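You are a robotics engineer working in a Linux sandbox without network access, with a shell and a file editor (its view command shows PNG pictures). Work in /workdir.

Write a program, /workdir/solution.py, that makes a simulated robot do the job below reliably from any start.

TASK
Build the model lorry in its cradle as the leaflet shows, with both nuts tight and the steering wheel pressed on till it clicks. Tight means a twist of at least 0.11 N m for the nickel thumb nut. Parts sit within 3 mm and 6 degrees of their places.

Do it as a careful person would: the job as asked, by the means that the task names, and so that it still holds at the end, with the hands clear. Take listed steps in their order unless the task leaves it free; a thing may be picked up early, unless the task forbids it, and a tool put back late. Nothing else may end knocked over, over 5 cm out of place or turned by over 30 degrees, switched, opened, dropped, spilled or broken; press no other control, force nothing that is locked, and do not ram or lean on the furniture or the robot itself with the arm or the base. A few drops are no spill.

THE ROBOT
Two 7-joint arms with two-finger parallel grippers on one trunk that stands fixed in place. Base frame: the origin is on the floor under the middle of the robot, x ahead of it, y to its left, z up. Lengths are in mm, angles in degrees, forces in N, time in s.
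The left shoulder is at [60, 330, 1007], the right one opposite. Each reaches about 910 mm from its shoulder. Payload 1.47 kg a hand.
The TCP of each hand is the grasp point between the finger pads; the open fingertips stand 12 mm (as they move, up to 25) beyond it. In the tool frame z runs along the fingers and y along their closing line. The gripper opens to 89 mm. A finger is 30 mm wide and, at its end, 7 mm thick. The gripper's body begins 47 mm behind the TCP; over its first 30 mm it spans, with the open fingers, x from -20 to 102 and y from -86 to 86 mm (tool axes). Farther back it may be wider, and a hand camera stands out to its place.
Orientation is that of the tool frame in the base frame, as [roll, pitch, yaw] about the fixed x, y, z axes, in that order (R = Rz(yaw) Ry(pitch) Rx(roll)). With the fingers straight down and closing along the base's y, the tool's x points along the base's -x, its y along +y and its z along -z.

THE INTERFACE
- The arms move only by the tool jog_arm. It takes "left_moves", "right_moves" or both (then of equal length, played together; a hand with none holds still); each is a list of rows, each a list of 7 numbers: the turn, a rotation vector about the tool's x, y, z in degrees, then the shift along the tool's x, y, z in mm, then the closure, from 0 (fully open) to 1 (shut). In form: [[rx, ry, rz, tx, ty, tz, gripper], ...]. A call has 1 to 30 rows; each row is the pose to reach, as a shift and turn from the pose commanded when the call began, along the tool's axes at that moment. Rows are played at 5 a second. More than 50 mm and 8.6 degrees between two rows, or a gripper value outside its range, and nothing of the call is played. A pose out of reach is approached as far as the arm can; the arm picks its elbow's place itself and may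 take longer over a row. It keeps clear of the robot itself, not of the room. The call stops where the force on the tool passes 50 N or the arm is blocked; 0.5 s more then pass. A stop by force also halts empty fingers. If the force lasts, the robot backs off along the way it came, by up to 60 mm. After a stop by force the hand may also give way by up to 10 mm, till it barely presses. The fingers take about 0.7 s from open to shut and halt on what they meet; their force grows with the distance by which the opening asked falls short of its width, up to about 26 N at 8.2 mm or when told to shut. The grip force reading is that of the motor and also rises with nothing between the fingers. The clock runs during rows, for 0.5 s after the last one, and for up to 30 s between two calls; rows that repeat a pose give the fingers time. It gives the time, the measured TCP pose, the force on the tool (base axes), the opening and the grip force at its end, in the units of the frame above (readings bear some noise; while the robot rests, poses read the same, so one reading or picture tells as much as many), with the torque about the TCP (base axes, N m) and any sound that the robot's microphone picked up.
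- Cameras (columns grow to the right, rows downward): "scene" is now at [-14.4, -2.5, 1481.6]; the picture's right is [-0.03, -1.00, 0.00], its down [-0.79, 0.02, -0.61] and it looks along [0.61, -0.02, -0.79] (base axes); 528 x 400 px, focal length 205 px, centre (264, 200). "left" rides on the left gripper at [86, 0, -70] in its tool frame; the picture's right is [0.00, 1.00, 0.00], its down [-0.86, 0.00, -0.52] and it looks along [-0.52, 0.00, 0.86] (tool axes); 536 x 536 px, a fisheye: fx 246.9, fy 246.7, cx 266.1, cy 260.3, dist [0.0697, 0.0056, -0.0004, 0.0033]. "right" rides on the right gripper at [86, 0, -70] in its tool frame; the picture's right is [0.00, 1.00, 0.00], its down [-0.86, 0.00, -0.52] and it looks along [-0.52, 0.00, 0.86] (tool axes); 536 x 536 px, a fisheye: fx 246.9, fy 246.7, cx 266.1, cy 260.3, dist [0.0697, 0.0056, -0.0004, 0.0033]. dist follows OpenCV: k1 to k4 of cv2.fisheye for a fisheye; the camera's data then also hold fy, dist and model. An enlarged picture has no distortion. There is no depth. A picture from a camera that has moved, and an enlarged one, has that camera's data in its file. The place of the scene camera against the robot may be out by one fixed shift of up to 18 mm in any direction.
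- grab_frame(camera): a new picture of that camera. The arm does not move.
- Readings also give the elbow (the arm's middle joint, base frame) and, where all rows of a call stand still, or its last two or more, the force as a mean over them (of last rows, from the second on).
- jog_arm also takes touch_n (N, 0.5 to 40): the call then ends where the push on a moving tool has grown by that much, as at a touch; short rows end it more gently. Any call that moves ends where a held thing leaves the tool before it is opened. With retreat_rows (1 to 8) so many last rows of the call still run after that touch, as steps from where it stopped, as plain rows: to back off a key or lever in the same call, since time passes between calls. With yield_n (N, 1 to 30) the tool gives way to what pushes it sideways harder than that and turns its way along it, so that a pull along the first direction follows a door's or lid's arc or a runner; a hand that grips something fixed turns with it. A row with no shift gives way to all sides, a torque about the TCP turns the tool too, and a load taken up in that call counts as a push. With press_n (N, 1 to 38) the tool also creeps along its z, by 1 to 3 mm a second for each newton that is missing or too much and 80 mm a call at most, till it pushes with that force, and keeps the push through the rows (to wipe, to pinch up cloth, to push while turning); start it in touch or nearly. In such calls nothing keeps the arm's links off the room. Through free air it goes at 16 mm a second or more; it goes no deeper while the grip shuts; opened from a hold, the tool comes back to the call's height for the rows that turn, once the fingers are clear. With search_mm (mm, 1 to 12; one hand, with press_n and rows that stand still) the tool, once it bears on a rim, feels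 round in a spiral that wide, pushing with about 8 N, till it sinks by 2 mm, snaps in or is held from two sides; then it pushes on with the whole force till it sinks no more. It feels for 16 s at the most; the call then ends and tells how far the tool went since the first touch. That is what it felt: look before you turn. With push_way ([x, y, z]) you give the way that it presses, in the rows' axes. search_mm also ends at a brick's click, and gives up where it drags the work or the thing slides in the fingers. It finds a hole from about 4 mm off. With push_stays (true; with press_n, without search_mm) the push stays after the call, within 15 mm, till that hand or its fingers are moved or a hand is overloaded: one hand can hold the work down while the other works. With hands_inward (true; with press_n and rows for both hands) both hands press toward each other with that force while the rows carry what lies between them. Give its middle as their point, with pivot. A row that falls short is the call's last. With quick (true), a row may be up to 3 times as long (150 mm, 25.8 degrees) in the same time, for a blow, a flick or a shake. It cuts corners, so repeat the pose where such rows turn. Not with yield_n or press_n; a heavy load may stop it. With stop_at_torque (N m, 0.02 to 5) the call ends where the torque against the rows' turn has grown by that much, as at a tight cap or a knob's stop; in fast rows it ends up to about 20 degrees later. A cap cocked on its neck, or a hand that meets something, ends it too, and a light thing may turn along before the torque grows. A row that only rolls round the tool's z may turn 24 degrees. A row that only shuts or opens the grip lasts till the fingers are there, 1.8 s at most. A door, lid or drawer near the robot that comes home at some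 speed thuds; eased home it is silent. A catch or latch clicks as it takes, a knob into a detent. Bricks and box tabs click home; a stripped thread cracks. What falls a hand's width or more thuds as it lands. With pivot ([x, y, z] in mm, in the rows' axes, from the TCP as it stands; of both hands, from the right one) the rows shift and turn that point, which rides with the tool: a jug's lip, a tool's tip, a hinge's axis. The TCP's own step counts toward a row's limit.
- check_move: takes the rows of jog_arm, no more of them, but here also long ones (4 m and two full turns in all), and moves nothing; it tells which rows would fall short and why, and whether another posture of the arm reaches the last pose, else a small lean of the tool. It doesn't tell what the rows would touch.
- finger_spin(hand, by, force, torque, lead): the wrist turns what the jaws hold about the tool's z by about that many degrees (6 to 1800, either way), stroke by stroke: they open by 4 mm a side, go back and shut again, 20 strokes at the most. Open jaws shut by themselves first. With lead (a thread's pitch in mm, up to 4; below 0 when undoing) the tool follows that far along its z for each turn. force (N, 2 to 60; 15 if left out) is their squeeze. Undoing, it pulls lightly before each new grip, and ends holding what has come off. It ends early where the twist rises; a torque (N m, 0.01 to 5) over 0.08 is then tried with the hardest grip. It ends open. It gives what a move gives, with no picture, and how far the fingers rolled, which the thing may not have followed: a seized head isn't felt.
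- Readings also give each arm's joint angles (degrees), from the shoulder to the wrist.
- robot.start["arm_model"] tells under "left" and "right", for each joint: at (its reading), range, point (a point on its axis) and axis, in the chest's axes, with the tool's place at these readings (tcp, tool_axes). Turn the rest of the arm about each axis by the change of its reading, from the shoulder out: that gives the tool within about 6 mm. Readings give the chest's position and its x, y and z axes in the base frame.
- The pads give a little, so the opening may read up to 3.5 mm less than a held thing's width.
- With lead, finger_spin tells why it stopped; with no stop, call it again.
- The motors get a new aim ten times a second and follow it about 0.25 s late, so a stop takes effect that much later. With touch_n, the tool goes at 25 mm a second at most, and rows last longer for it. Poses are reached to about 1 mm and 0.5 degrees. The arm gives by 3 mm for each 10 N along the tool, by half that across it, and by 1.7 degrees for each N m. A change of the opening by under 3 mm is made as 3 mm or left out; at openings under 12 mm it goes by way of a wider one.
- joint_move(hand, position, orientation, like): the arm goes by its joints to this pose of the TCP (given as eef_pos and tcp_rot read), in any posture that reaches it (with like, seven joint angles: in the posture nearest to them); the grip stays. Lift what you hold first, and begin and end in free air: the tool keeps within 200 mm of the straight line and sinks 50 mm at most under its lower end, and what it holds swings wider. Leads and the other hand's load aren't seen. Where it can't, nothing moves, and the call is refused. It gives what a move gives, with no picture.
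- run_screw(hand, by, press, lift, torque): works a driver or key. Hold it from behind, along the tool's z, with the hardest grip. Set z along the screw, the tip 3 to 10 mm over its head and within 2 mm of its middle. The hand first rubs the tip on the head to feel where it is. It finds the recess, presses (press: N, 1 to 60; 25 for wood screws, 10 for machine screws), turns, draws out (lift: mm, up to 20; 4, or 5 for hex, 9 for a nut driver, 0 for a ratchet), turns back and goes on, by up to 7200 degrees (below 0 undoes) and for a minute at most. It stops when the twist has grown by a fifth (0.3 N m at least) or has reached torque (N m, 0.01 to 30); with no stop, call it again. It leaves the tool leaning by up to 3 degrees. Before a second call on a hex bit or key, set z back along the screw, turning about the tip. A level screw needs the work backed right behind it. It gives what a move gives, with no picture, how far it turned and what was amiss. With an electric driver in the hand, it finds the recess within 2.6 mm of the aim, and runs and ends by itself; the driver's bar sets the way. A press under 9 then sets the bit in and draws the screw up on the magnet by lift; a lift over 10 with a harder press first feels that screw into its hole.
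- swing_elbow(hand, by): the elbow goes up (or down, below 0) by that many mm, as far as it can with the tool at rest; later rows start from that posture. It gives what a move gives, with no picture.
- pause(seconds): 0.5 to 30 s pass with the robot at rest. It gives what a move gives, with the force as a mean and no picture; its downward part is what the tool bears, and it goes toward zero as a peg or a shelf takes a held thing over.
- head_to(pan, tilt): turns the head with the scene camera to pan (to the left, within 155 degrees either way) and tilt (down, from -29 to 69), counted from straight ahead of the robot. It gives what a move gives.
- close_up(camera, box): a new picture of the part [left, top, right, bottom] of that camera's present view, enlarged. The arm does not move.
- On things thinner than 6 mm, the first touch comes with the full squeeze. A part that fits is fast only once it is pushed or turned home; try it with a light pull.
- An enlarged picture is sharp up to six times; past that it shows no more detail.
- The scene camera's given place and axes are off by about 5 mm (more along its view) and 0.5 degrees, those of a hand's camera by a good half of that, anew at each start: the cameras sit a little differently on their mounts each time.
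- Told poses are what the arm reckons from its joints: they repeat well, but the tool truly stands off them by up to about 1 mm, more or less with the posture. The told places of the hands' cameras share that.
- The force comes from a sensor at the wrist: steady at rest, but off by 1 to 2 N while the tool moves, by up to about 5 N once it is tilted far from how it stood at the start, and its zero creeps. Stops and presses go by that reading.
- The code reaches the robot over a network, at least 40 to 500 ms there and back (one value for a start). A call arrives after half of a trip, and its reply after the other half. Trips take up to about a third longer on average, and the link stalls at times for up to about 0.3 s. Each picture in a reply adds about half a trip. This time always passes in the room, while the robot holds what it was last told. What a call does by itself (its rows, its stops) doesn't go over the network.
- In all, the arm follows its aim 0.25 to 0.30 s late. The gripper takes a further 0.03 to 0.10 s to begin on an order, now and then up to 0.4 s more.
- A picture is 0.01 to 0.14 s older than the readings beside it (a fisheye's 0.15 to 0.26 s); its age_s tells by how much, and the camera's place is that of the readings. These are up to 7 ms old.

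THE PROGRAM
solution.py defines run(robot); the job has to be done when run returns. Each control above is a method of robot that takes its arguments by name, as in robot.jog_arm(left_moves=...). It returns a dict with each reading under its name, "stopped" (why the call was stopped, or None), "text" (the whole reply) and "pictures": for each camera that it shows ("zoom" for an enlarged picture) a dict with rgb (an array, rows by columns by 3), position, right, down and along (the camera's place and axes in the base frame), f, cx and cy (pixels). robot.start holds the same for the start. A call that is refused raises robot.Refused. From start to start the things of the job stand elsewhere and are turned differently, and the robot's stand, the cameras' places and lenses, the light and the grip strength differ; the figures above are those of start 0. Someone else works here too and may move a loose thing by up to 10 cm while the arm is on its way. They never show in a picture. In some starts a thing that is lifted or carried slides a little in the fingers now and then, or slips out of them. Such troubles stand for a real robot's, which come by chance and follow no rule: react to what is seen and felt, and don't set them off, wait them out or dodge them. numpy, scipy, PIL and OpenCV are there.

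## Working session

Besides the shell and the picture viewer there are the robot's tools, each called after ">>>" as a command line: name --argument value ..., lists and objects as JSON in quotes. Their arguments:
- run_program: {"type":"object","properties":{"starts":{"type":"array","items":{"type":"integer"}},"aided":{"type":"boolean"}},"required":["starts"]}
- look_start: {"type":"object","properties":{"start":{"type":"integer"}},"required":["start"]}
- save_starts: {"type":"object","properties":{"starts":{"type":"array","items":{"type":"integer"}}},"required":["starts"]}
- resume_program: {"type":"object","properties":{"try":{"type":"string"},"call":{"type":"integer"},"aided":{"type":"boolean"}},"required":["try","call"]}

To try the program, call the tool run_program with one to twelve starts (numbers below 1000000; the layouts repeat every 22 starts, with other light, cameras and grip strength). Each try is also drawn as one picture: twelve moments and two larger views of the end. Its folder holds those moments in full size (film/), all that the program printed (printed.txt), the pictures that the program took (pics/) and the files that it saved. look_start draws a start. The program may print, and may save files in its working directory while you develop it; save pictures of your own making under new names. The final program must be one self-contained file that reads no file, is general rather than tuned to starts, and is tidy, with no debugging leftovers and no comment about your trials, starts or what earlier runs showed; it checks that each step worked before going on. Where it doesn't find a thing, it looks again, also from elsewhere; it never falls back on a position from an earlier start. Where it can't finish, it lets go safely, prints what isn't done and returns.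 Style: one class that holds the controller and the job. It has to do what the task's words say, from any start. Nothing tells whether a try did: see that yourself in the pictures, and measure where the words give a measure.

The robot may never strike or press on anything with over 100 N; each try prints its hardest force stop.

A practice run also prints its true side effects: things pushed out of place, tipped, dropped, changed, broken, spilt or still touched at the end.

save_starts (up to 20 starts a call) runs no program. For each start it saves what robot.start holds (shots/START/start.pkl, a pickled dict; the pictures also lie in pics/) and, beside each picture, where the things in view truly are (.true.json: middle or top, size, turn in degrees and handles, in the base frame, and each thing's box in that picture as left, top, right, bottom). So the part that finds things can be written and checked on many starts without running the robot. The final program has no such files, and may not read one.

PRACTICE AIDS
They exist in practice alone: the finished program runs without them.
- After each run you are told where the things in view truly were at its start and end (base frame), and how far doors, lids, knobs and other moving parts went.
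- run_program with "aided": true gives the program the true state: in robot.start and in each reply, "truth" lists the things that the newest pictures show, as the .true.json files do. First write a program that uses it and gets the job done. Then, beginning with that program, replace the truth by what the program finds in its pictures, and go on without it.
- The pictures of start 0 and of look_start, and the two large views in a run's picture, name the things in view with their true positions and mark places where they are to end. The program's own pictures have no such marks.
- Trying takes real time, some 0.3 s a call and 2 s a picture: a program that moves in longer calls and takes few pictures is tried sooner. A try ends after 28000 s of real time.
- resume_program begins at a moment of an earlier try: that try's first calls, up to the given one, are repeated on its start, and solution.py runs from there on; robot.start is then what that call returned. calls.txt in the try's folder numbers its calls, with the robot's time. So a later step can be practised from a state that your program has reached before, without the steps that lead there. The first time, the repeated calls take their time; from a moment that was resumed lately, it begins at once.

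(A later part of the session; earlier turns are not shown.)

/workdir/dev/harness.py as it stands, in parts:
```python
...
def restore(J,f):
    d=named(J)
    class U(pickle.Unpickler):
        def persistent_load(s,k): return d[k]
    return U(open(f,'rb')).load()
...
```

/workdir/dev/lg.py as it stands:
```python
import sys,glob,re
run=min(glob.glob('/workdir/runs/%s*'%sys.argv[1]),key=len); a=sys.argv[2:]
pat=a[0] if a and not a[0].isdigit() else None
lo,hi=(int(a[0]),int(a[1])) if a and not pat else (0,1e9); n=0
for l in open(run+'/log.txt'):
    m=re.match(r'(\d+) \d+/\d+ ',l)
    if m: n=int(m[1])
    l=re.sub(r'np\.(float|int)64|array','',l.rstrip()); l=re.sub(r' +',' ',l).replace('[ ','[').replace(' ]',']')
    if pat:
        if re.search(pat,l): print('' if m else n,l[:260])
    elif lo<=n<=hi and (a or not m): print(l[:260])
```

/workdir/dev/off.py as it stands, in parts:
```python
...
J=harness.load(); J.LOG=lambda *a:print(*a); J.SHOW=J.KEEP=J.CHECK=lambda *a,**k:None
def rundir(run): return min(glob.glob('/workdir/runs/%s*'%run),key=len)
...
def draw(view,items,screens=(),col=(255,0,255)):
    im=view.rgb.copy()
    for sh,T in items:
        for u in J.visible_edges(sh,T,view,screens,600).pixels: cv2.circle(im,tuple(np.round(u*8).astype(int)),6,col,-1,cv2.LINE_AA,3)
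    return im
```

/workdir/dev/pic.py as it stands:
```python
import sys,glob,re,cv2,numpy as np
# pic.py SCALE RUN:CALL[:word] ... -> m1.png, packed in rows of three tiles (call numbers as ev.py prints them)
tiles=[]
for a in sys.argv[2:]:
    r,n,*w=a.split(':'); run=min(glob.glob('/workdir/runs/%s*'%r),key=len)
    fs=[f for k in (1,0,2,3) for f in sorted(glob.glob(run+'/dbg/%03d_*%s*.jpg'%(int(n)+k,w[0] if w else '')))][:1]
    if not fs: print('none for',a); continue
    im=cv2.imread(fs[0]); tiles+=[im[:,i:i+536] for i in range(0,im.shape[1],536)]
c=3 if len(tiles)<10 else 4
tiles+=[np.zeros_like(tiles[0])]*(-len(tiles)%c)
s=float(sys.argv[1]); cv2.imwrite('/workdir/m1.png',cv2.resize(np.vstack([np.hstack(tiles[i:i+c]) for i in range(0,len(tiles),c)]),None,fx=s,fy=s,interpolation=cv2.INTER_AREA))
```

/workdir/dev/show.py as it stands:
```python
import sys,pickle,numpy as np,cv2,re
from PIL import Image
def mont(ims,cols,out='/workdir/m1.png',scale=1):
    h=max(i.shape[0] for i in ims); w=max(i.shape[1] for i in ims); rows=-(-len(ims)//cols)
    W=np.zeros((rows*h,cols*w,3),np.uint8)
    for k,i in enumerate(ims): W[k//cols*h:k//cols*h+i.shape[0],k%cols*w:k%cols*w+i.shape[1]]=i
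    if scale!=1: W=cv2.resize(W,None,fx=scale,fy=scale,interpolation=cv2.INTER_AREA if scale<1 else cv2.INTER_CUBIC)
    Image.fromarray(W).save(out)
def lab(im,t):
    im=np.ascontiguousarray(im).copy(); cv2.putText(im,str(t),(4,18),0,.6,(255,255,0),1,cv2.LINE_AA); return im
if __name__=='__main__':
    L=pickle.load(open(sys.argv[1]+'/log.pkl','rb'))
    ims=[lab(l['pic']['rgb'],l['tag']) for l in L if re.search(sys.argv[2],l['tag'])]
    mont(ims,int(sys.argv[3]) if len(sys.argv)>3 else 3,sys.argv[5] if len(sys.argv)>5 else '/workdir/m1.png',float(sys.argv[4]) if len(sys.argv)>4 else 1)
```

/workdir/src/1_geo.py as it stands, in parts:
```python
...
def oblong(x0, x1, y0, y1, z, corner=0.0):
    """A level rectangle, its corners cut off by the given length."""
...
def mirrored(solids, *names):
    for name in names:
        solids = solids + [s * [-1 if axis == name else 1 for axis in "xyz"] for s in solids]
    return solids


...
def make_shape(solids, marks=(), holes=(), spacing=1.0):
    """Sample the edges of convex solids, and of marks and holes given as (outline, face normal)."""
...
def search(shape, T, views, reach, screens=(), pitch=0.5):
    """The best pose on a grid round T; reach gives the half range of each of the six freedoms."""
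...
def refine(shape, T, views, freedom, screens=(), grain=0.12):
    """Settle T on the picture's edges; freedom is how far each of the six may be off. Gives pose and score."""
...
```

View /workdir/m1.png

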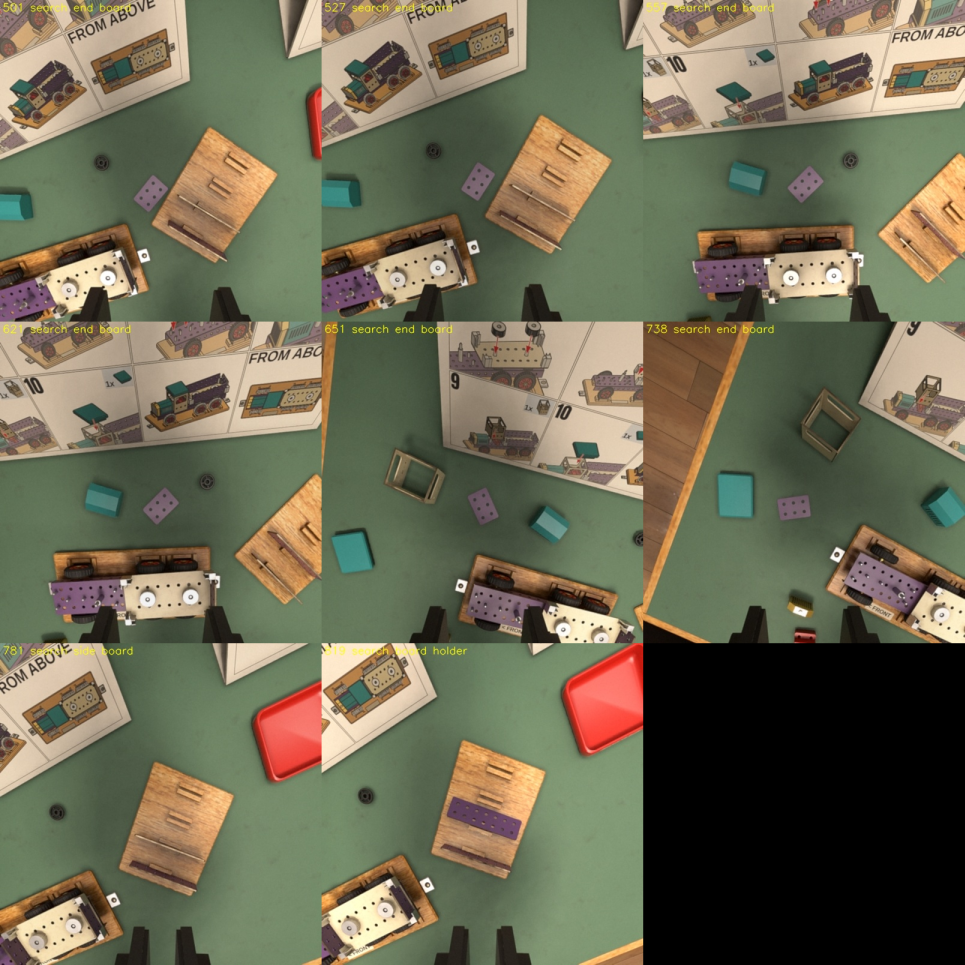

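```bash
cd /workdir; python3 dev/ev.py 049_start19 | grep -a -E 'SETBACK|INJECT|locate|side board' | grep -a -v placed | cut -c1-170 | head -40; ls runs/049_start19/dbg | grep locate_side | head -3; cat src/2_parts.py | sed -n 60,191p
```

```text
122 SETBACK the wheel set slipped out of the fingers
134 locate wheel set 0.73 [425.97 323.94 758.11] 75.5
224 INJECT nut height 17.0 w 0.0
225 SETBACK the nut slipped out of the fingers
241 locate nut 0.1 [642.3 27.5 803.48] 84.14
250 locate nut 0.24 [555.03 71.28 757.41] 90.0
259 locate nut 0.2 [605.01 44.76 799.84] 74.14
270 locate nut 0.71 [442.51 -42.33 745.47] 0.0
358 SETBACK the nut slipped out of the fingers
374 locate nut 0.16 [670.65 10.57 864.38] 88.57
385 locate nut 0.73 [557.61 -112.15 745.47] 0.0
473 INJECT end board height 49.0 w 0.0
474 SETBACK the end board slipped out of the fingers
486 locate end board 0.76 [781.78 -46.55 750.22] 70.62
513 locate end board 1.16 [547.16 -97.77 741.37] 90.0
545 INJECT end board height 75.0 w 0.0
546 SETBACK the end board slipped out of the fingers
560 locate end board 0.79 [630.16 49.71 807.63] 0.0
583 plan side board (left, c7.3 w1, tip, [-3.33, -0, 5.6], [-65.92, 20, 0], [-45.22, 20, 0], goal 0 room 9.6) (+1)
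586 refit side board [0.81 0.81 0.8] [-2.04 -0.04 -0.2] -0.33
586 plan side board (left, c6.9 w1, tip, [-3.33, -0, 5.6], [-66.25, 20, 0], [-45.22, 20, 0], goal 0 room 9.4) 
607 plan side board (left, c8.8 w1, tip, [6.7, 0, 5.6], [-65.92, 30, 0], [-45.38, 30, 0], goal 0 room 7.2) 
610 refit side board [0.84 0.84 0.84] [-2.39 -0.2 -0.25] -0.39
610 plan side board (left, c8.7 w1, tip, [6.7, 0, 5.6], [-66.31, 30, 0], [-45.38, 30, 0], goal 0 room 7.0) 
619 INJECT side board height 135.0 w 0.0
620 SETBACK the side board slipped out of the fingers
623 search side board [[532.01, -5.75, 749.13]]
634 locate side board 1.14 [529.21 -5.84 741.37] 90.0
646 plan side board (left, c20.5 w28, tip, [-8.66, 5.45, 14], [-50.25, -20, -0], [24.08, 70, 0], goal 3 room 8.7) (+2)
649 refit side board [0.98 0.99 0.99] [-0.74 -0.1 -0.7] -0.37
649 plan side board None 
649 SETBACK no hold suits the side board
651 plan side board None (+8)
651 SETBACK no hold suits the side board
656 search side board [[529.68, -5.05, 749.43], [604.06, 34.14, 760.28], [523.83, 102.46, 784.79]]
665 locate side board 1.14 [529.23 -5.55 741.37] 90.0
677 plan side board (left, c20.5 w28, tip, [-8.66, -5.45, 14], [-50.19, -20, -0], [24.08, 70, 0], goal 3 room 8.2) (+2)
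680 refit side board [0.97 0.97 0.97] [-0.53 -0.43 -0.78] -0.43
680 plan side board None 
680 SETBACK no hold suits the side board
635_locate_side_board.jpg
666_locate_side_board.jpg
697_locate_side_board.jpg
             for i in range(-3, 4) for j in (-1, 1)]
    holes += [(circle(x, 0, 10, 2.7, 12), UP) for x in (-26, 26)]
    bearers = mirrored([box(18, 34, -22, 22, 0, 8.5)], "x")
    return make_shape([box(-55, 55, -29, 29, 8.5, 10), *bearers, *mirrored(post, "x", "y")], holes=holes)


def nut_shape():
    holes = [(circle(0, 0, 10, 2.75, 16), UP), (circle(0, 0, 0, 2.75, 16), -UP)]
    return make_shape([turned(0, 0, (0, 9.35), (10, 9.35))], holes=holes, spacing=0.5)


def board_shape(length, columns):
    plate = axes(np.vstack([oblong(-length, length, 0, 28, y, 1) for y in (-0.9, 0.9)]), "xzy")
    places = [(PITCH * i, 14 + PITCH * j) for i in range(-columns, columns + 1) for j in (-0.5, 0.5)]
    return make_shape([plate], holes=side_holes(places, 0.9), spacing=0.7)


def seat_shape():
    cushion = np.vstack([oblong(-6, 6, -16, 16, z, 2) for z in (0, 12.7)])
    back = np.vstack([oblong(-6, -2, -16, 16, 12.7, 1), oblong(-6, -2, -16, 16, 26, 1), oblong(-5, -3, -15, 15, 27)])
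    holes = [(circle(0, y, z, 2.3, 16), normal) for y in (-9, 9) for z, normal in ((12.7, UP), (0, -UP))]
    return make_shape([cushion, back], holes=holes, spacing=0.6)


def bonnet_shape():
    slits = [(axes(oblong(x - 0.63, x + 0.63, 7.8, 19.9, 16 * side), "xzy"), side * LEFT)
             for x in range(-12, 13, 4) for side in (-1, 1)]
    return make_shape(gabled(19, 16, 23.7, 8, 31), marks=slits, spacing=0.8)


def radiator_shape():
    slits = [(axes(oblong(y - 0.83, y + 0.83, 3.9, 25.9, 5 * side), "yzx"), side * AHEAD)
             for y in np.arange(-13.5, 14, 3) for side in (-1, 1)]
    return make_shape([*gabled(5, 18, 27.9, 9, 35), turned(0, 0, (35, 2.6), (38.2, 2.6))], marks=slits, spacing=0.8)


def steering_wheel_shape():
    solids = [turned(0, 0, (6.7, 9.43), (8.1, 9.43), (9, 8.7)), turned(0, 0, (0, 4.2), (6.7, 4.2))]
    return make_shape(solids, holes=[(circle(0, 0, 9, 7.4), UP), (circle(0, 0, 9, 2.5, 16), UP)], spacing=0.5)


def cab_shape():
    side = [box(-20, 20, 22.7, 24, 0, 32.2), box(-20, 20, 22.7, 24, 53, 58), *mirrored([box(15, 20, 22.7, 24, 32.2, 53)], "x")]
    end = [box(18.7, 20, -22.7, 22.7, 6, 39), box(18.7, 20, -22.7, 22.7, 53, 58), *mirrored([box(18.7, 20, 18, 22.7, 39, 53)], "y")]
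    return make_shape(mirrored(side, "y") + mirrored(end, "x"), holes=side_holes([(PITCH * i, 16.3) for i in (-1, 0, 1)], 24))


def roof_shape():
    lid = np.vstack([*(oblong(-22, 22, -26, 26, z, 2.1) for z in (7.85, 12.15)),
                     *(oblong(-20.2, 20.2, -24.2, 24.2, z, 0.8) for z in (6, 14))])
    plug = np.vstack([box(-18.3, 18.3, -22.3, 22.3, 3, 6), oblong(-16.5, 16.5, -20.5, 20.5, 0)])
    return make_shape([lid, plug], spacing=0.8)


def turns(axis, angles, height=0.0):
    """Poses that turn a thing about an axis through the point at that height over its origin."""
    return np.array([flat(z=height) @ pose(turn=angle * axis) @ flat(z=-height) for angle in angles])


def combined(first, second):
    return (first[:, None] @ second).reshape(-1, 4, 4)


def pinch(axis, width, height=0.0):
    """A way to hold a thing: a frame midway between two of its faces with y across them, and their distance."""
    return pose(height * UP, {"x": -90 * UP, "y": 0 * UP, "z": 90 * AHEAD}[axis]), width


def sides_of(shape):
    """The outward normals of the sides that a shape may rest on."""
    hull = ConvexHull(shape.corners)
    a, b, c = shape.corners[hull.simplices].transpose(1, 0, 2)
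    normals = hull.equations[:, :3]
    areas = (normals @ normals.T > 0.9999) @ np.linalg.norm(np.cross(b - a, c - a), axis=1)
    return normals[areas > 0.05 * areas.max()]


def make_kind(name, shape, colour, pinches=(), count=1, period=180, flip=None, spin=None):
    """period: the turn about z that leaves it as it was; flip, spin: axes about which a half turn or any turn does."""
    middle = np.array([0, 0, np.mean([shape.solids[0][:, 2].min(), shape.solids[0][:, 2].max()])])
    alike = turns(UP, np.arange(0, 360, period))
    if flip is not None:
        alike = combined(alike, turns(flip, HALF_TURN, middle[2]))
    if spin is not None:
        alike = combined(alike, turns(spin, np.arange(-75, 91, 15), middle[2]))
    return SimpleNamespace(name=name, shape=shape, colour=colour, pinches=pinches, holds=None, count=count, period=period,
                           alike=alike, spin=spin, middle=middle, sides=sides_of(shape),
                           size=np.linalg.norm(np.ptp(shape.corners, axis=0)))


HALF_TURN = (0, 180)
CRADLE = make_kind("cradle", cradle_shape(), "wood", period=360)
HOLDER = make_kind("board holder", holder_shape(), "wood")
WHEEL_SET = make_kind("wheel set", wheel_set_shape(), "black", [pinch("x", 4), pinch("x", 37.7)], 3, spin=LEFT)
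CHASSIS = make_kind("chassis", chassis_shape(), "purple", [pinch("y", 44), pinch("z", 14, 16)], period=360)
BED = make_kind("load bed", bed_shape(), "cream", [pinch("y", 58), pinch("z", 1.5, 9.25)])
NUT = make_kind("nut", nut_shape(), "nickel", [pinch("y", 19)], 2, flip=LEFT, spin=UP)
END_BOARD = make_kind("end board", board_shape(20.7, 1), "purple",
                      [pinch("y", 1.8), pinch("x", 41.4), pinch("z", 28, 14)], 2, flip=LEFT)
SIDE_BOARD = make_kind("side board", board_shape(46.6, 3), "purple", [pinch("y", 1.8), pinch("z", 28, 14)], 2, flip=LEFT)
SEAT = make_kind("seat", seat_shape(), "red", [pinch("y", 32), pinch("x", 12)], period=360)
BONNET = make_kind("bonnet", bonnet_shape(), "teal", [pinch("y", 32), pinch("x", 38)])
RADIATOR = make_kind("radiator", radiator_shape(), "brass", [pinch("y", 36), pinch("x", 10)])
STEERING_WHEEL = make_kind("steering wheel", steering_wheel_shape(), "black", [pinch("y", 19), pinch("y", 8.4)], spin=UP)
CAB = make_kind("cab", cab_shape(), "cream", [pinch("y", 48), pinch("x", 40)])
ROOF = make_kind("roof", roof_shape(), "teal", [pinch("y", 52), pinch("x", 44)])
LOOSE = (HOLDER, WHEEL_SET, CHASSIS, BED, NUT, SEAT, BONNET, RADIATOR, STEERING_WHEEL, CAB, ROOF)
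BOARDS = (END_BOARD, SIDE_BOARD)
BOARDS_IN_HOLDER = ((SIDE_BOARD, -54), (SIDE_BOARD, -18), (END_BOARD, 18), (END_BOARD, 54))


def make_step(kind, guides, seats, entry, rest=0.0):
    """seats: its places in the first guide's frame; entry, rest: how far above them it engages, and stands till fastened."""
    return SimpleNamespace(kind=kind, guides=guides, seats=seats, entry=entry, rest=rest)


FRONT = (CHASSIS, SEAT, BONNET, RADIATOR, STEERING_WHEEL)
LEAFLET = (
    make_step(WHEEL_SET, (CRADLE,), [flat(x, 0, 10) for x in AXLES], 7),
    make_step(CHASSIS, (CRADLE, WHEEL_SET), [flat(0, 0, 22)], 10),
    make_step(BED, FRONT, [flat(-48, 0, 23)], 19),
    make_step(NUT, (BED,), [flat(x, 0, 10) for x in (-26, 26)], 10, rest=5.3),
    make_step(END_BOARD, (BED,), [flat(x, 0, 10, 90) for x in (-52.15, 52.15)], 16),
    make_step(SIDE_BOARD, (BED,), [flat(0, y, 10) for y in (-26.2, 26.2)], 16),
    make_step(SEAT, FRONT, [flat(19, 0, 23)], 9),
    make_step(BONNET, FRONT, [flat(70, 0, 23)], 9),
    make_step(RADIATOR, FRONT, [flat(95, 0, 23)], 31),
    make_step(STEERING_WHEEL, FRONT, [flat(38, 0, 45)], 9, rest=2),
    make_step(CAB, FRONT, [flat(29.9, 0, 17)], 31),
    make_step(ROOF, (CAB,), [flat(0, 0, 52)], 6),
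)
RANK = {kind.name: number for number, kind in enumerate((CRADLE, *(step.kind for step in LEAFLET), HOLDER))}
```

```bash
cd /workdir; cp -r src src_v2; sed -n 1,59p src/2_parts.py; cat dev/ed.py dev/off.py dev/cover.py
```

```text
# ---------------------------------------------------------------- the kit
# Each thing has its origin in the middle of its underside; x points to the lorry's front.

AXLES = (68, -26, -69)
STUDS = (-22, -74)
PITCH = 12.7
THREAD = 0.8


def pin(x, y, z, height, radius=2.0):
    return turned(x, y, (z, radius), (z + height - 2.2, radius), (z + height, radius - 1))


def side_holes(places, half_width):
    return [(axes(circle(x, z, side * half_width, 2, 12), "xzy"), side * LEFT) for x, z in places for side in (-1, 1)]


def gabled(length, width, eaves, ridge_width, ridge):
    return [np.vstack([box(-length, length, -width, width, 0, eaves),
                       oblong(-length, length, -ridge_width, ridge_width, ridge)])]


def cradle_shape():
    base = np.vstack([oblong(-108, 108, -52, 52, 0, 2.5), oblong(-108, 108, -52, 52, 7.5, 2.5),
                      oblong(-105.6, 105.6, -49.6, 49.6, 10, 1.6)])
    chocks = mirrored([np.vstack([oblong(11, 20, 25, 44, 10), oblong(15, 20, 25, 44, 16)])], "x", "y")
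    solids = [base, *mirrored([box(108, 123, -9, 9, 0, 4)], "x"), *(s + x * AHEAD for s in chocks for x in AXLES)]
    return make_shape(solids, marks=[(oblong(0, 44, 37, 49, 10), UP)], spacing=1.5)


def holder_shape():
    blocks = [cheek + y * LEFT for cheek in mirrored([box(-16, 16, 1.3, 4.6, 4, 11.7)], "y") for y in (-54, -18, 18, 54)]
    return make_shape([box(-54.2, 54.2, -71.8, 71.8, 0, 4), *blocks], spacing=1.5)


def wheel_set_shape():
    wheel = [turned(0, 0, (26, 16.5), (28.3, 18.85), (34.7, 18.85), (37, 16.5)), turned(0, 0, (23, 4), (26, 4))]
    solids = [*mirrored(wheel, "z"), turned(0, 0, (-23, 2), (23, 2))]
    return make_shape([axes(solid, "xzy") + 19 * UP for solid in solids])


def chassis_shape():
    prong = np.array([(x, y, z) for x, z in ((2.4, 9), (2.4, 2.5), (4.2, 0), (8.8, 0), (12.8, 9)) for y in (20.7, 22)])
    solids = [*mirrored([box(-101, 101, 20.7, 22, 9, 23)], "y"), box(-101, 101, -20.7, 20.7, 21.7, 23),
              *(solid + x * AHEAD for solid in mirrored([prong], "x", "y") for x in AXLES),
              turned(38, 0, (23, 3.5), (45, 3.5)), pin(38, 0, 45, 9), *(pin(x, 0, 23, 19, 2.5) for x in STUDS),
              pin(60, 0, 23, 9), pin(80, 0, 23, 9), *mirrored([pin(19, 9, 23, 9), pin(95, 10, 23, 9)], "y")]
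    holes = [(circle(PITCH * i, PITCH * j, z, 2, 12), normal) for z, normal in ((23, UP), (21.7, -UP))
             for i in range(-7, 8) for j in (-1, 0, 1) if j or i not in (-6, -2, 3, 5, 6)]
    return make_shape(solids, holes=holes + side_holes([(PITCH * i, 15.3) for i in range(-7, 8)], 22))


def bed_shape():
    post = [box(47.7, 55, 21.7, 29, 10, 26)]
    for inset in (0, 5):
        post += [box(43.1, 47.7, 28.5 - inset, 28.8 - inset, 10, 26), box(54.5 - inset, 54.8 - inset, 17.1, 21.7, 10, 26)]
    holes = [(circle(PITCH * i, PITCH * j, z, 2, 12), normal) for z, normal in ((10, UP), (8.5, -UP))
def sub(f,a,b,n=1):
    f='/workdir/src/'+f if '/' not in f else f
    s=open(f).read(); assert s.count(a)>=1,(f,a); open(f,'w').write(s.replace(a,b) if n==0 else s.replace(a,b,n))
def cut(f,start,end,new):
    f='/workdir/src/'+f if '/' not in f else f
    s=open(f).read(); i=s.index(start); j=s.index(end,i) if end else len(s); open(f,'w').write(s[:i]+new+s[j:])
import sys,pickle,glob,types,time,cv2; sys.path.insert(0,'/workdir/dev')
import harness,numpy as np
from show import mont,lab
J=harness.load(); J.LOG=lambda *a:print(*a); J.SHOW=J.KEEP=J.CHECK=lambda *a,**k:None
def rundir(run): return min(glob.glob('/workdir/runs/%s*'%run),key=len)
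def state(run,call):
    st,extra=harness.restore(J,rundir(run)+'/state_%03d.pkl'%call)
    b=J.LorryBuilder.__new__(J.LorryBuilder); vars(b).update(st); harness.upgrade(J,b); return b,types.SimpleNamespace(**extra)
def dbg(run,pat): return [pickle.load(open(f,'rb')) for f in sorted(glob.glob(rundir(run)+'/dbg/'+pat+'*.pkl'))]
def draw(view,items,screens=(),col=(255,0,255)):
    im=view.rgb.copy()
    for sh,T in items:
        for u in J.visible_edges(sh,T,view,screens,600).pixels: cv2.circle(im,tuple(np.round(u*8).astype(int)),6,col,-1,cv2.LINE_AA,3)
    return im
from off import *
import re
from multiprocessing import Pool
J.LOG=lambda *a:None
def states(run):
    out={}
    for f in sorted(glob.glob(rundir(run)+'/state_*.pkl')):
        n=int(f[-7:-4]); b,x=state(run,n)
        if b.cradle is None or b.held is not None or not len(b.free_top): continue
        st=next((s for s in J.LEAFLET if b.undone(s)),None)
        if st and any(t.seat is None for t in b.of_kind(st.kind)): out[st.kind.name]=n
    return out
def lay(kind,T,spot): return J.flat(*spot-np.r_[J.moved(T,kind.middle)[:2],J.moved(T,kind.shape.corners)[:,2].min()])@T
def fall(kind,T):
    # roll on the hull till the middle is over a side
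    from scipy.spatial import ConvexHull
    eq=ConvexHull(kind.shape.corners).equations; c=kind.shape.cloud.mean(0); P=kind.shape.corners-c
    d=-T[2,:3]; rng=np.random.default_rng(0)
    for s in (0.05,)*60+(0.01,)*30:
        ds=d+rng.normal(size=(30,3))*s; ds=np.vstack([d,ds/np.linalg.norm(ds,axis=1,keepdims=True)]); d=ds[(ds@P.T).max(1).argmin()]
    w=T[:3,:3]@d; ax=np.cross(J.UP,w); R=J.pose((0,0,0),ax/(np.linalg.norm(ax)+1e-9)*J.tilt_of(-w))
    return J.righted(kind,lay(kind,J.levelled(kind,R@T),np.r_[J.moved(T,kind.middle)[:2],LEVEL[0]]))
LEVEL=[740]
def chain(a):
    run,call,name,side,seed=a; rng=np.random.default_rng(seed); t0=time.time()
    b,_=state(run,call); st=next(s for s in J.LEAFLET if s.kind.name==name); kind=st.kind; LEVEL[0]=b.level
    th=next(t for t in b.of_kind(kind) if t.seat is None); th.untouched=False
    ax=np.cross(side,-J.UP); ang=J.tilt_of(-side); ax=ax/np.linalg.norm(ax) if np.linalg.norm(ax)>1e-6 else J.AHEAD
    T=J.flat(yaw=rng.uniform(0,360))@J.pose((0,0,0),ax*ang); cl=J.cKDTree(np.vstack([b.cloud(th),b.others])[:,:2])
    while True:
        spot=b.cradle.pose[:3,3]+np.r_[rng.uniform(-190,190,2),0]; P=lay(kind,T,spot)
        if cl.query(J.moved(P,kind.shape.cloud[::5])[:,:2])[0].min()>1 and np.linalg.norm(b.free_top-spot,axis=1).min()<70: break
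    th.pose=J.righted(kind,P); out='%s t%d @%s:'%(name,ang,J.moved(J.inverse(b.cradle.pose),spot)[:2].round().astype(int))
    goals=[b.seat_pose(st,s) for s in st.seats if not any(s is t.seat for t in b.things)]
    class Done(Exception): pass
    for i in range(6):
        p=b.plan(th,goals)
        if p: return out+' SEAT c%.0f w%d (%ds)'%(p.cost,p.width,time.time()-t0)
        if kind in J.BOARDS:
            def pick(p): raise Done(p)
            b.pick=pick
            try: b.stand_in_holder(th)
            except Done as e:
                p=e.args[0]; th.pose=J.righted(kind,p.goals[p.goal]@p.turn); out+=' holder t%d c%.0f w%d'%(J.tilt_of(th.pose[:3,2]),p.cost,p.width); continue
        p=b.plan_stopover(th,goals)
        if p is None: return out+' NONE'
        G=p.goals[p.goal]@p.turn; th.pose=fall(kind,G); out+=' stop c%.0f w%d t%d>%d'%(p.cost,p.width,J.tilt_of(J.righted(kind,G)[:3,2]),J.tilt_of(th.pose[:3,2]))
    return out+' LOOP'
if __name__=='__main__':
    run=sys.argv[1]; jobs=[]
    for name,call in states(run).items():
        if not re.search(sys.argv[2],name): continue
        kind=next(s.kind for s in J.LEAFLET if s.kind.name==name); seen=[]
        for side in kind.sides:
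            ax=np.cross(side,-J.UP); T=J.pose((0,0,0),(ax/np.linalg.norm(ax) if np.linalg.norm(ax)>1e-6 else J.AHEAD)*J.tilt_of(-side))
            F=fall(kind,T); key=np.r_[J.tilt_of(F[:3,2]),abs(F[2,0])*50*(kind.spin is not J.UP),abs(F[2,1])*50*(kind.spin is not J.UP)]
            if all(np.linalg.norm(key-k)>5 for k in seen): seen.append(key); jobs+=[(run,call,name,-F[2,:3],len(jobs)*7+i) for i in range(int(sys.argv[3]))]
    with Pool(2) as p:
        for r in p.imap(chain,jobs): print(r,flush=True)
```

```bash
cd /workdir; python3 dev/lg.py 049_start17 533 617 | grep -a -v -E '^[0-9]+ [0-9]+/[0-9]+ jog' | cut -c1-120 | tr '\n' '|' | cut -c1-3000; python3 dev/pic.py 0.8 049_start17:540:hand 049_start17:574:hand 049_start17:608:hand; ls runs/049_start17/dbg | grep -E '^(5[3-9]|60|61).*jpg' | tr '\n' ' '
```

```text
grasp [-0.37 0.12 -0.79] [-0.12 -0.1 -0.06] 28.1| truth in hand [10.04 -0.4 25.84] tilt 91| apparent 0.11| hand side board [0.75 0.76] [-0. 0.02 0.1] [-0. -0.24 -0.01]| lorry 0.57 [-1.5 -1.48 1.72] [-0.02 0.02 0.06]|error [27.96 33.39] [0.2 0.46 -0.12]| truth in hand [10.27 0.19 25.26] tilt 90| apparent 0.09| hand side board [0.72 0.73] [-0.13 -0.04 0.13] [-0. -0.19 -0.01]| lorry 0.57 [-0.04 0.03 0.1] [0.01 0.02 0.]|error [0.24 -0.02] [0.25 -0.24 0.16]|hover [0.24 0.18] [0.23 -0.24 0.28]|step 5.8 3.0 [0.06 0.02]|step 5.7 4.6 [0.07 0.02]|side (1, 0) 5.7|step 5.7 2.7 [0.12 -0.03]|step 5.6 4.5 [0.12 -0.01]|side (0, 1) 5.6|step 5.7 3.1 [0.08 0.01]|side (1, 1) 5.7|step 5.8 2.8 [0.1 -0.01]|step 5.7 4.3 [0.11 -0.02]|side (0, -1) 5.7|step 5.5 2.8 [0.1 -0.01]|step 5.4 4.6 [0.09 0.01]|side (-1, 0) 5.4|step 5.8 2.7 [0.11 -0.05]|step 5.7 4.1 [0.14 -0.07]|side (1, -1) 5.7|step 5.6 2.9 [0.09 0.01]|step 5.5 4.4 [0.11 0.]|down 5.5 [1.16 -1.48 5.8]| truth in hand [10.24 0.35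 25.48] tilt 90| apparent 0.28| hand side board [0.77 0.77] [0.08 0.05 -0.08] [-0. -0.66 -0.]| lorry 0.56 [0.46 0.22 0.12] [-0.02 0.02 0.08]|error [29.81 34.49] [0.74 -0.67 -0.14]| truth in hand [9.97 1.05 26.06] tilt 90| apparent 0.1| hand side board [0.72 0.72] [-0.15 -0.02 0.09] [0. -0.23 -0.]| lorry 0.6 [-0.02 -0. 0.02] [-0.03 0.02 0.02]|error [0.12 -0.02] [0.45 -0.33 -0.11]|hover [0.52 0.48] [-0.08 0.19 -0.04]|step 5.4 3.2 [0.01 0.01]|side (1, 0) 5.4|step 5.3 2.9 [0.06 -0.01]|step 5.2 4.6 [0.06 0.01]|side (1, 1) 5.2|step 5.3 3.1 [0.03 0.02]|side (0, 1) 5.3|step 5.1 2.9 [0.03 -0.02]|step 5.1 4.3 [0.06 0.]|side (2, 0) 5.1|step 5.3 2.5 [0.08 -0.02]|step 5.2 4.1 [0.1 -0.02]|side (1, -1) 5.2|step 5.4 2.6 [0.06 -0.04]|step 5.2 3.8 [0.12 -0.07]|side (2, 1) 5.2|step 5.2 2.4 [0.09 -0.05]|step 5.1 3.9 [0.1 -0.03]|down 5.1 [2.68 0.52 5.37]| truth in hand [9.87 0.73 25.66] tilt 90| apparent 0.27| hand side board [0.76 0.77] [0.07 0.02 -0.12] [0. -0.63 0.01]| lorry 0.56 [0.22 0.24 -0.03] [-0.01 0.02 -0.]|error [29.28 34.52] [0.44 -0.25 -0.1]| truth in hand [10.53 0.95 25.75] tilt 90| apparent 0.1| hand side board [0.7 0.71] [-0.09 -0.01 0.07] [0. -0.24 0.]| lorry 0.48 [1.09 1.06 -0.12] [0. -0.01 0.]|error [1.39 0.52] [-0.03 -0.45 -0.4]|hover [0.69 0.72] [-0.07 0.08 0.17]|step 5.5 2.8 [0.05 -0.01]|step 5.4 4.3 [0.09 -0.03]|side (1, 1) 5.4|step -0.3 -0.3 [0.04 -0.04]|down -0.3 [0.91 0.38 0.05]|
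none for 049_start17:540:hand
none for 049_start17:574:hand
none for 049_start17:608:hand
536_hand_side_board.jpg 536_lorry.jpg 539_hand_side_board.jpg 539_lorry.jpg 570_hand_side_board.jpg 570_lorry.jpg 573_hand_side_board.jpg 573_lorry.jpg 604_hand_side_board.jpg 604_lorry.jpg 607_hand_side_board.jpg 607_lorry.jpg Traceback (most recent call last):
  File "/workdir/dev/pic.py", line 10, in <module>
    tiles+=[np.zeros_like(tiles[0])]*(-len(tiles)%c)
                          ~~~~~^^^
IndexError: list index out of range
```

View /workdir/m1.png

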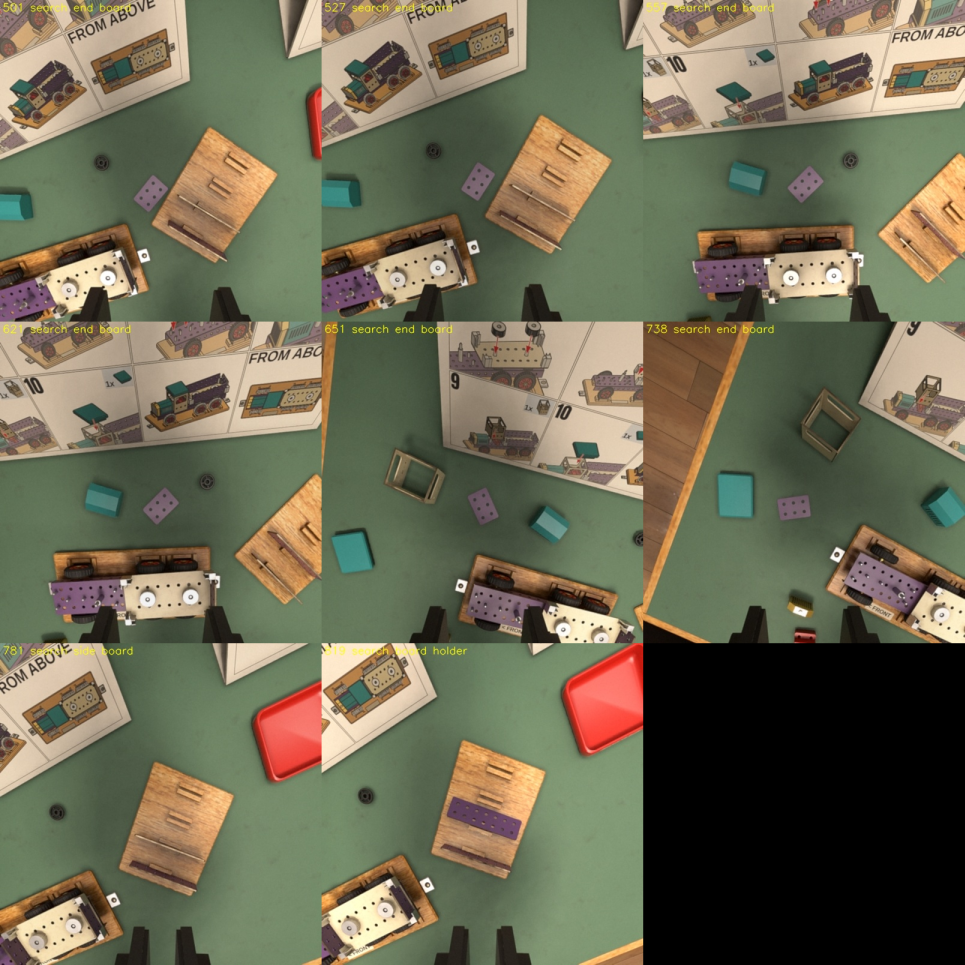

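```bash
cd /workdir; python3 dev/pic.py 1.2 049_start17:535:lorry 049_start17:538:lorry 049_start17:538:hand
```

```text
(no output)
```

View /workdir/m1.png

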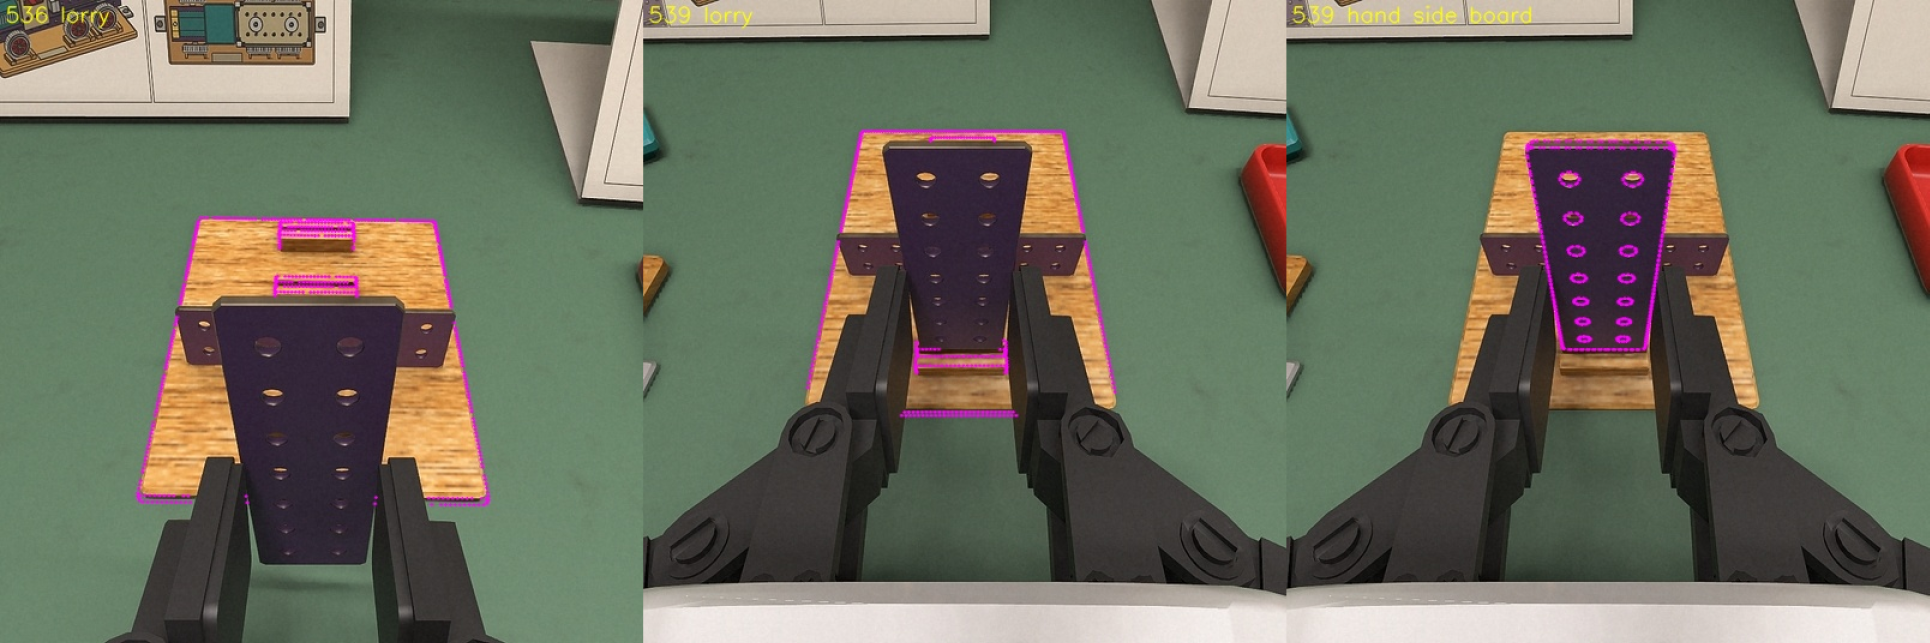

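```bash
cd /workdir; cat > dev/dims3.py <<'E'
from off import *
cases=[]
for run,n in (('049_start18',922),('049_start17',638),('049_start19',487),('049_start18',441)):
    kind,views,things,place,lv,truth=harness.restore(J,rundir(run)+'/dbg/%03d_case.pkl'%n)
    h=[t for t in things if t.kind is J.HOLDER][0]
    cases.append((views,h.pose,[(t.kind.shape,t.pose) for t in things if t is not h],lv[0]))
def shape(p):
    L,W,H,bev,cor,bl,gi,go,bh=p
    base=np.vstack([J.oblong(-L,L,-W,W,0,cor),J.oblong(-L,L,-W,W,H-bev,cor),J.oblong(-L+bev,L-bev,-W+bev,W-bev,H,cor*.6)]) if bev>0 else np.vstack([J.oblong(-L,L,-W,W,z,cor) for z in (0,H)])
    blocks=[c+y*J.LEFT for c in J.mirrored([J.box(-bl,bl,gi,go,H,bh)],'y') for y in (-54,-18,18,54)]
    return J.make_shape([base,*blocks],spacing=1.5)
def score(p,show=False):
    sh=shape(p); out=[]; ims=[]
    for i,(views,T,scr,lv) in enumerate(cases):
        T,s=J.refine(sh,poses[i],views,(1,1,1,.01,.01,1),scr,0.25); T,s=J.refine(sh,T,views,(1,1,1,.01,.01,1),scr,0.12); out.append(s)
        if show: print(round(s,3),round(T[2,3]-lv,2)); poses[i]=T; ims.append(draw(views[1],[(sh,T)],scr))
    if show: cv2.imwrite('/workdir/m1.png',cv2.resize(np.hstack(ims[:2]),None,fx=1.7,fy=1.7)[...,::-1])
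    return np.mean(out)
p=np.array([54.2,71.8,4,0,0.01,16,1.3,4.6,11.7])
poses=[J.search(shape(p),T,v,(4,4,2,0,0,2),s)[0] for v,T,s,_ in cases]
best=score(p,True); print(best)
for st in (.5,.25):
  for i in range(len(p)):
    for sg in (1,-1):
        while True:
            q=p.copy(); q[i]+=sg*st*(2 if i==4 else 1)
            if q.min()<0: break
            s=score(q)
            if s>best+.001: best,p=s,q
            else: break
  print(p,best,flush=True); score(p,True)
E
cd dev; time python3 dims3.py
```

```text
0.487 -0.44
0.363 -0.33
0.443 -1.36
0.421 -0.35
0.42847357944822545
[54.7  71.8   3.    0.    2.01 15.5   1.3   4.6  11.7 ] 0.5080283325237103
0.521 0.22
0.404 0.04
0.586 -0.56
0.52 0.26
[54.7  71.8   3.    0.    2.01 15.5   1.55  4.85 11.7 ] 0.5176008510299555
0.52 0.3
0.411 0.08
0.609 -0.55
0.53 0.29
real	0m37.402s
user	0m38.094s
sys	0m0.444s
```

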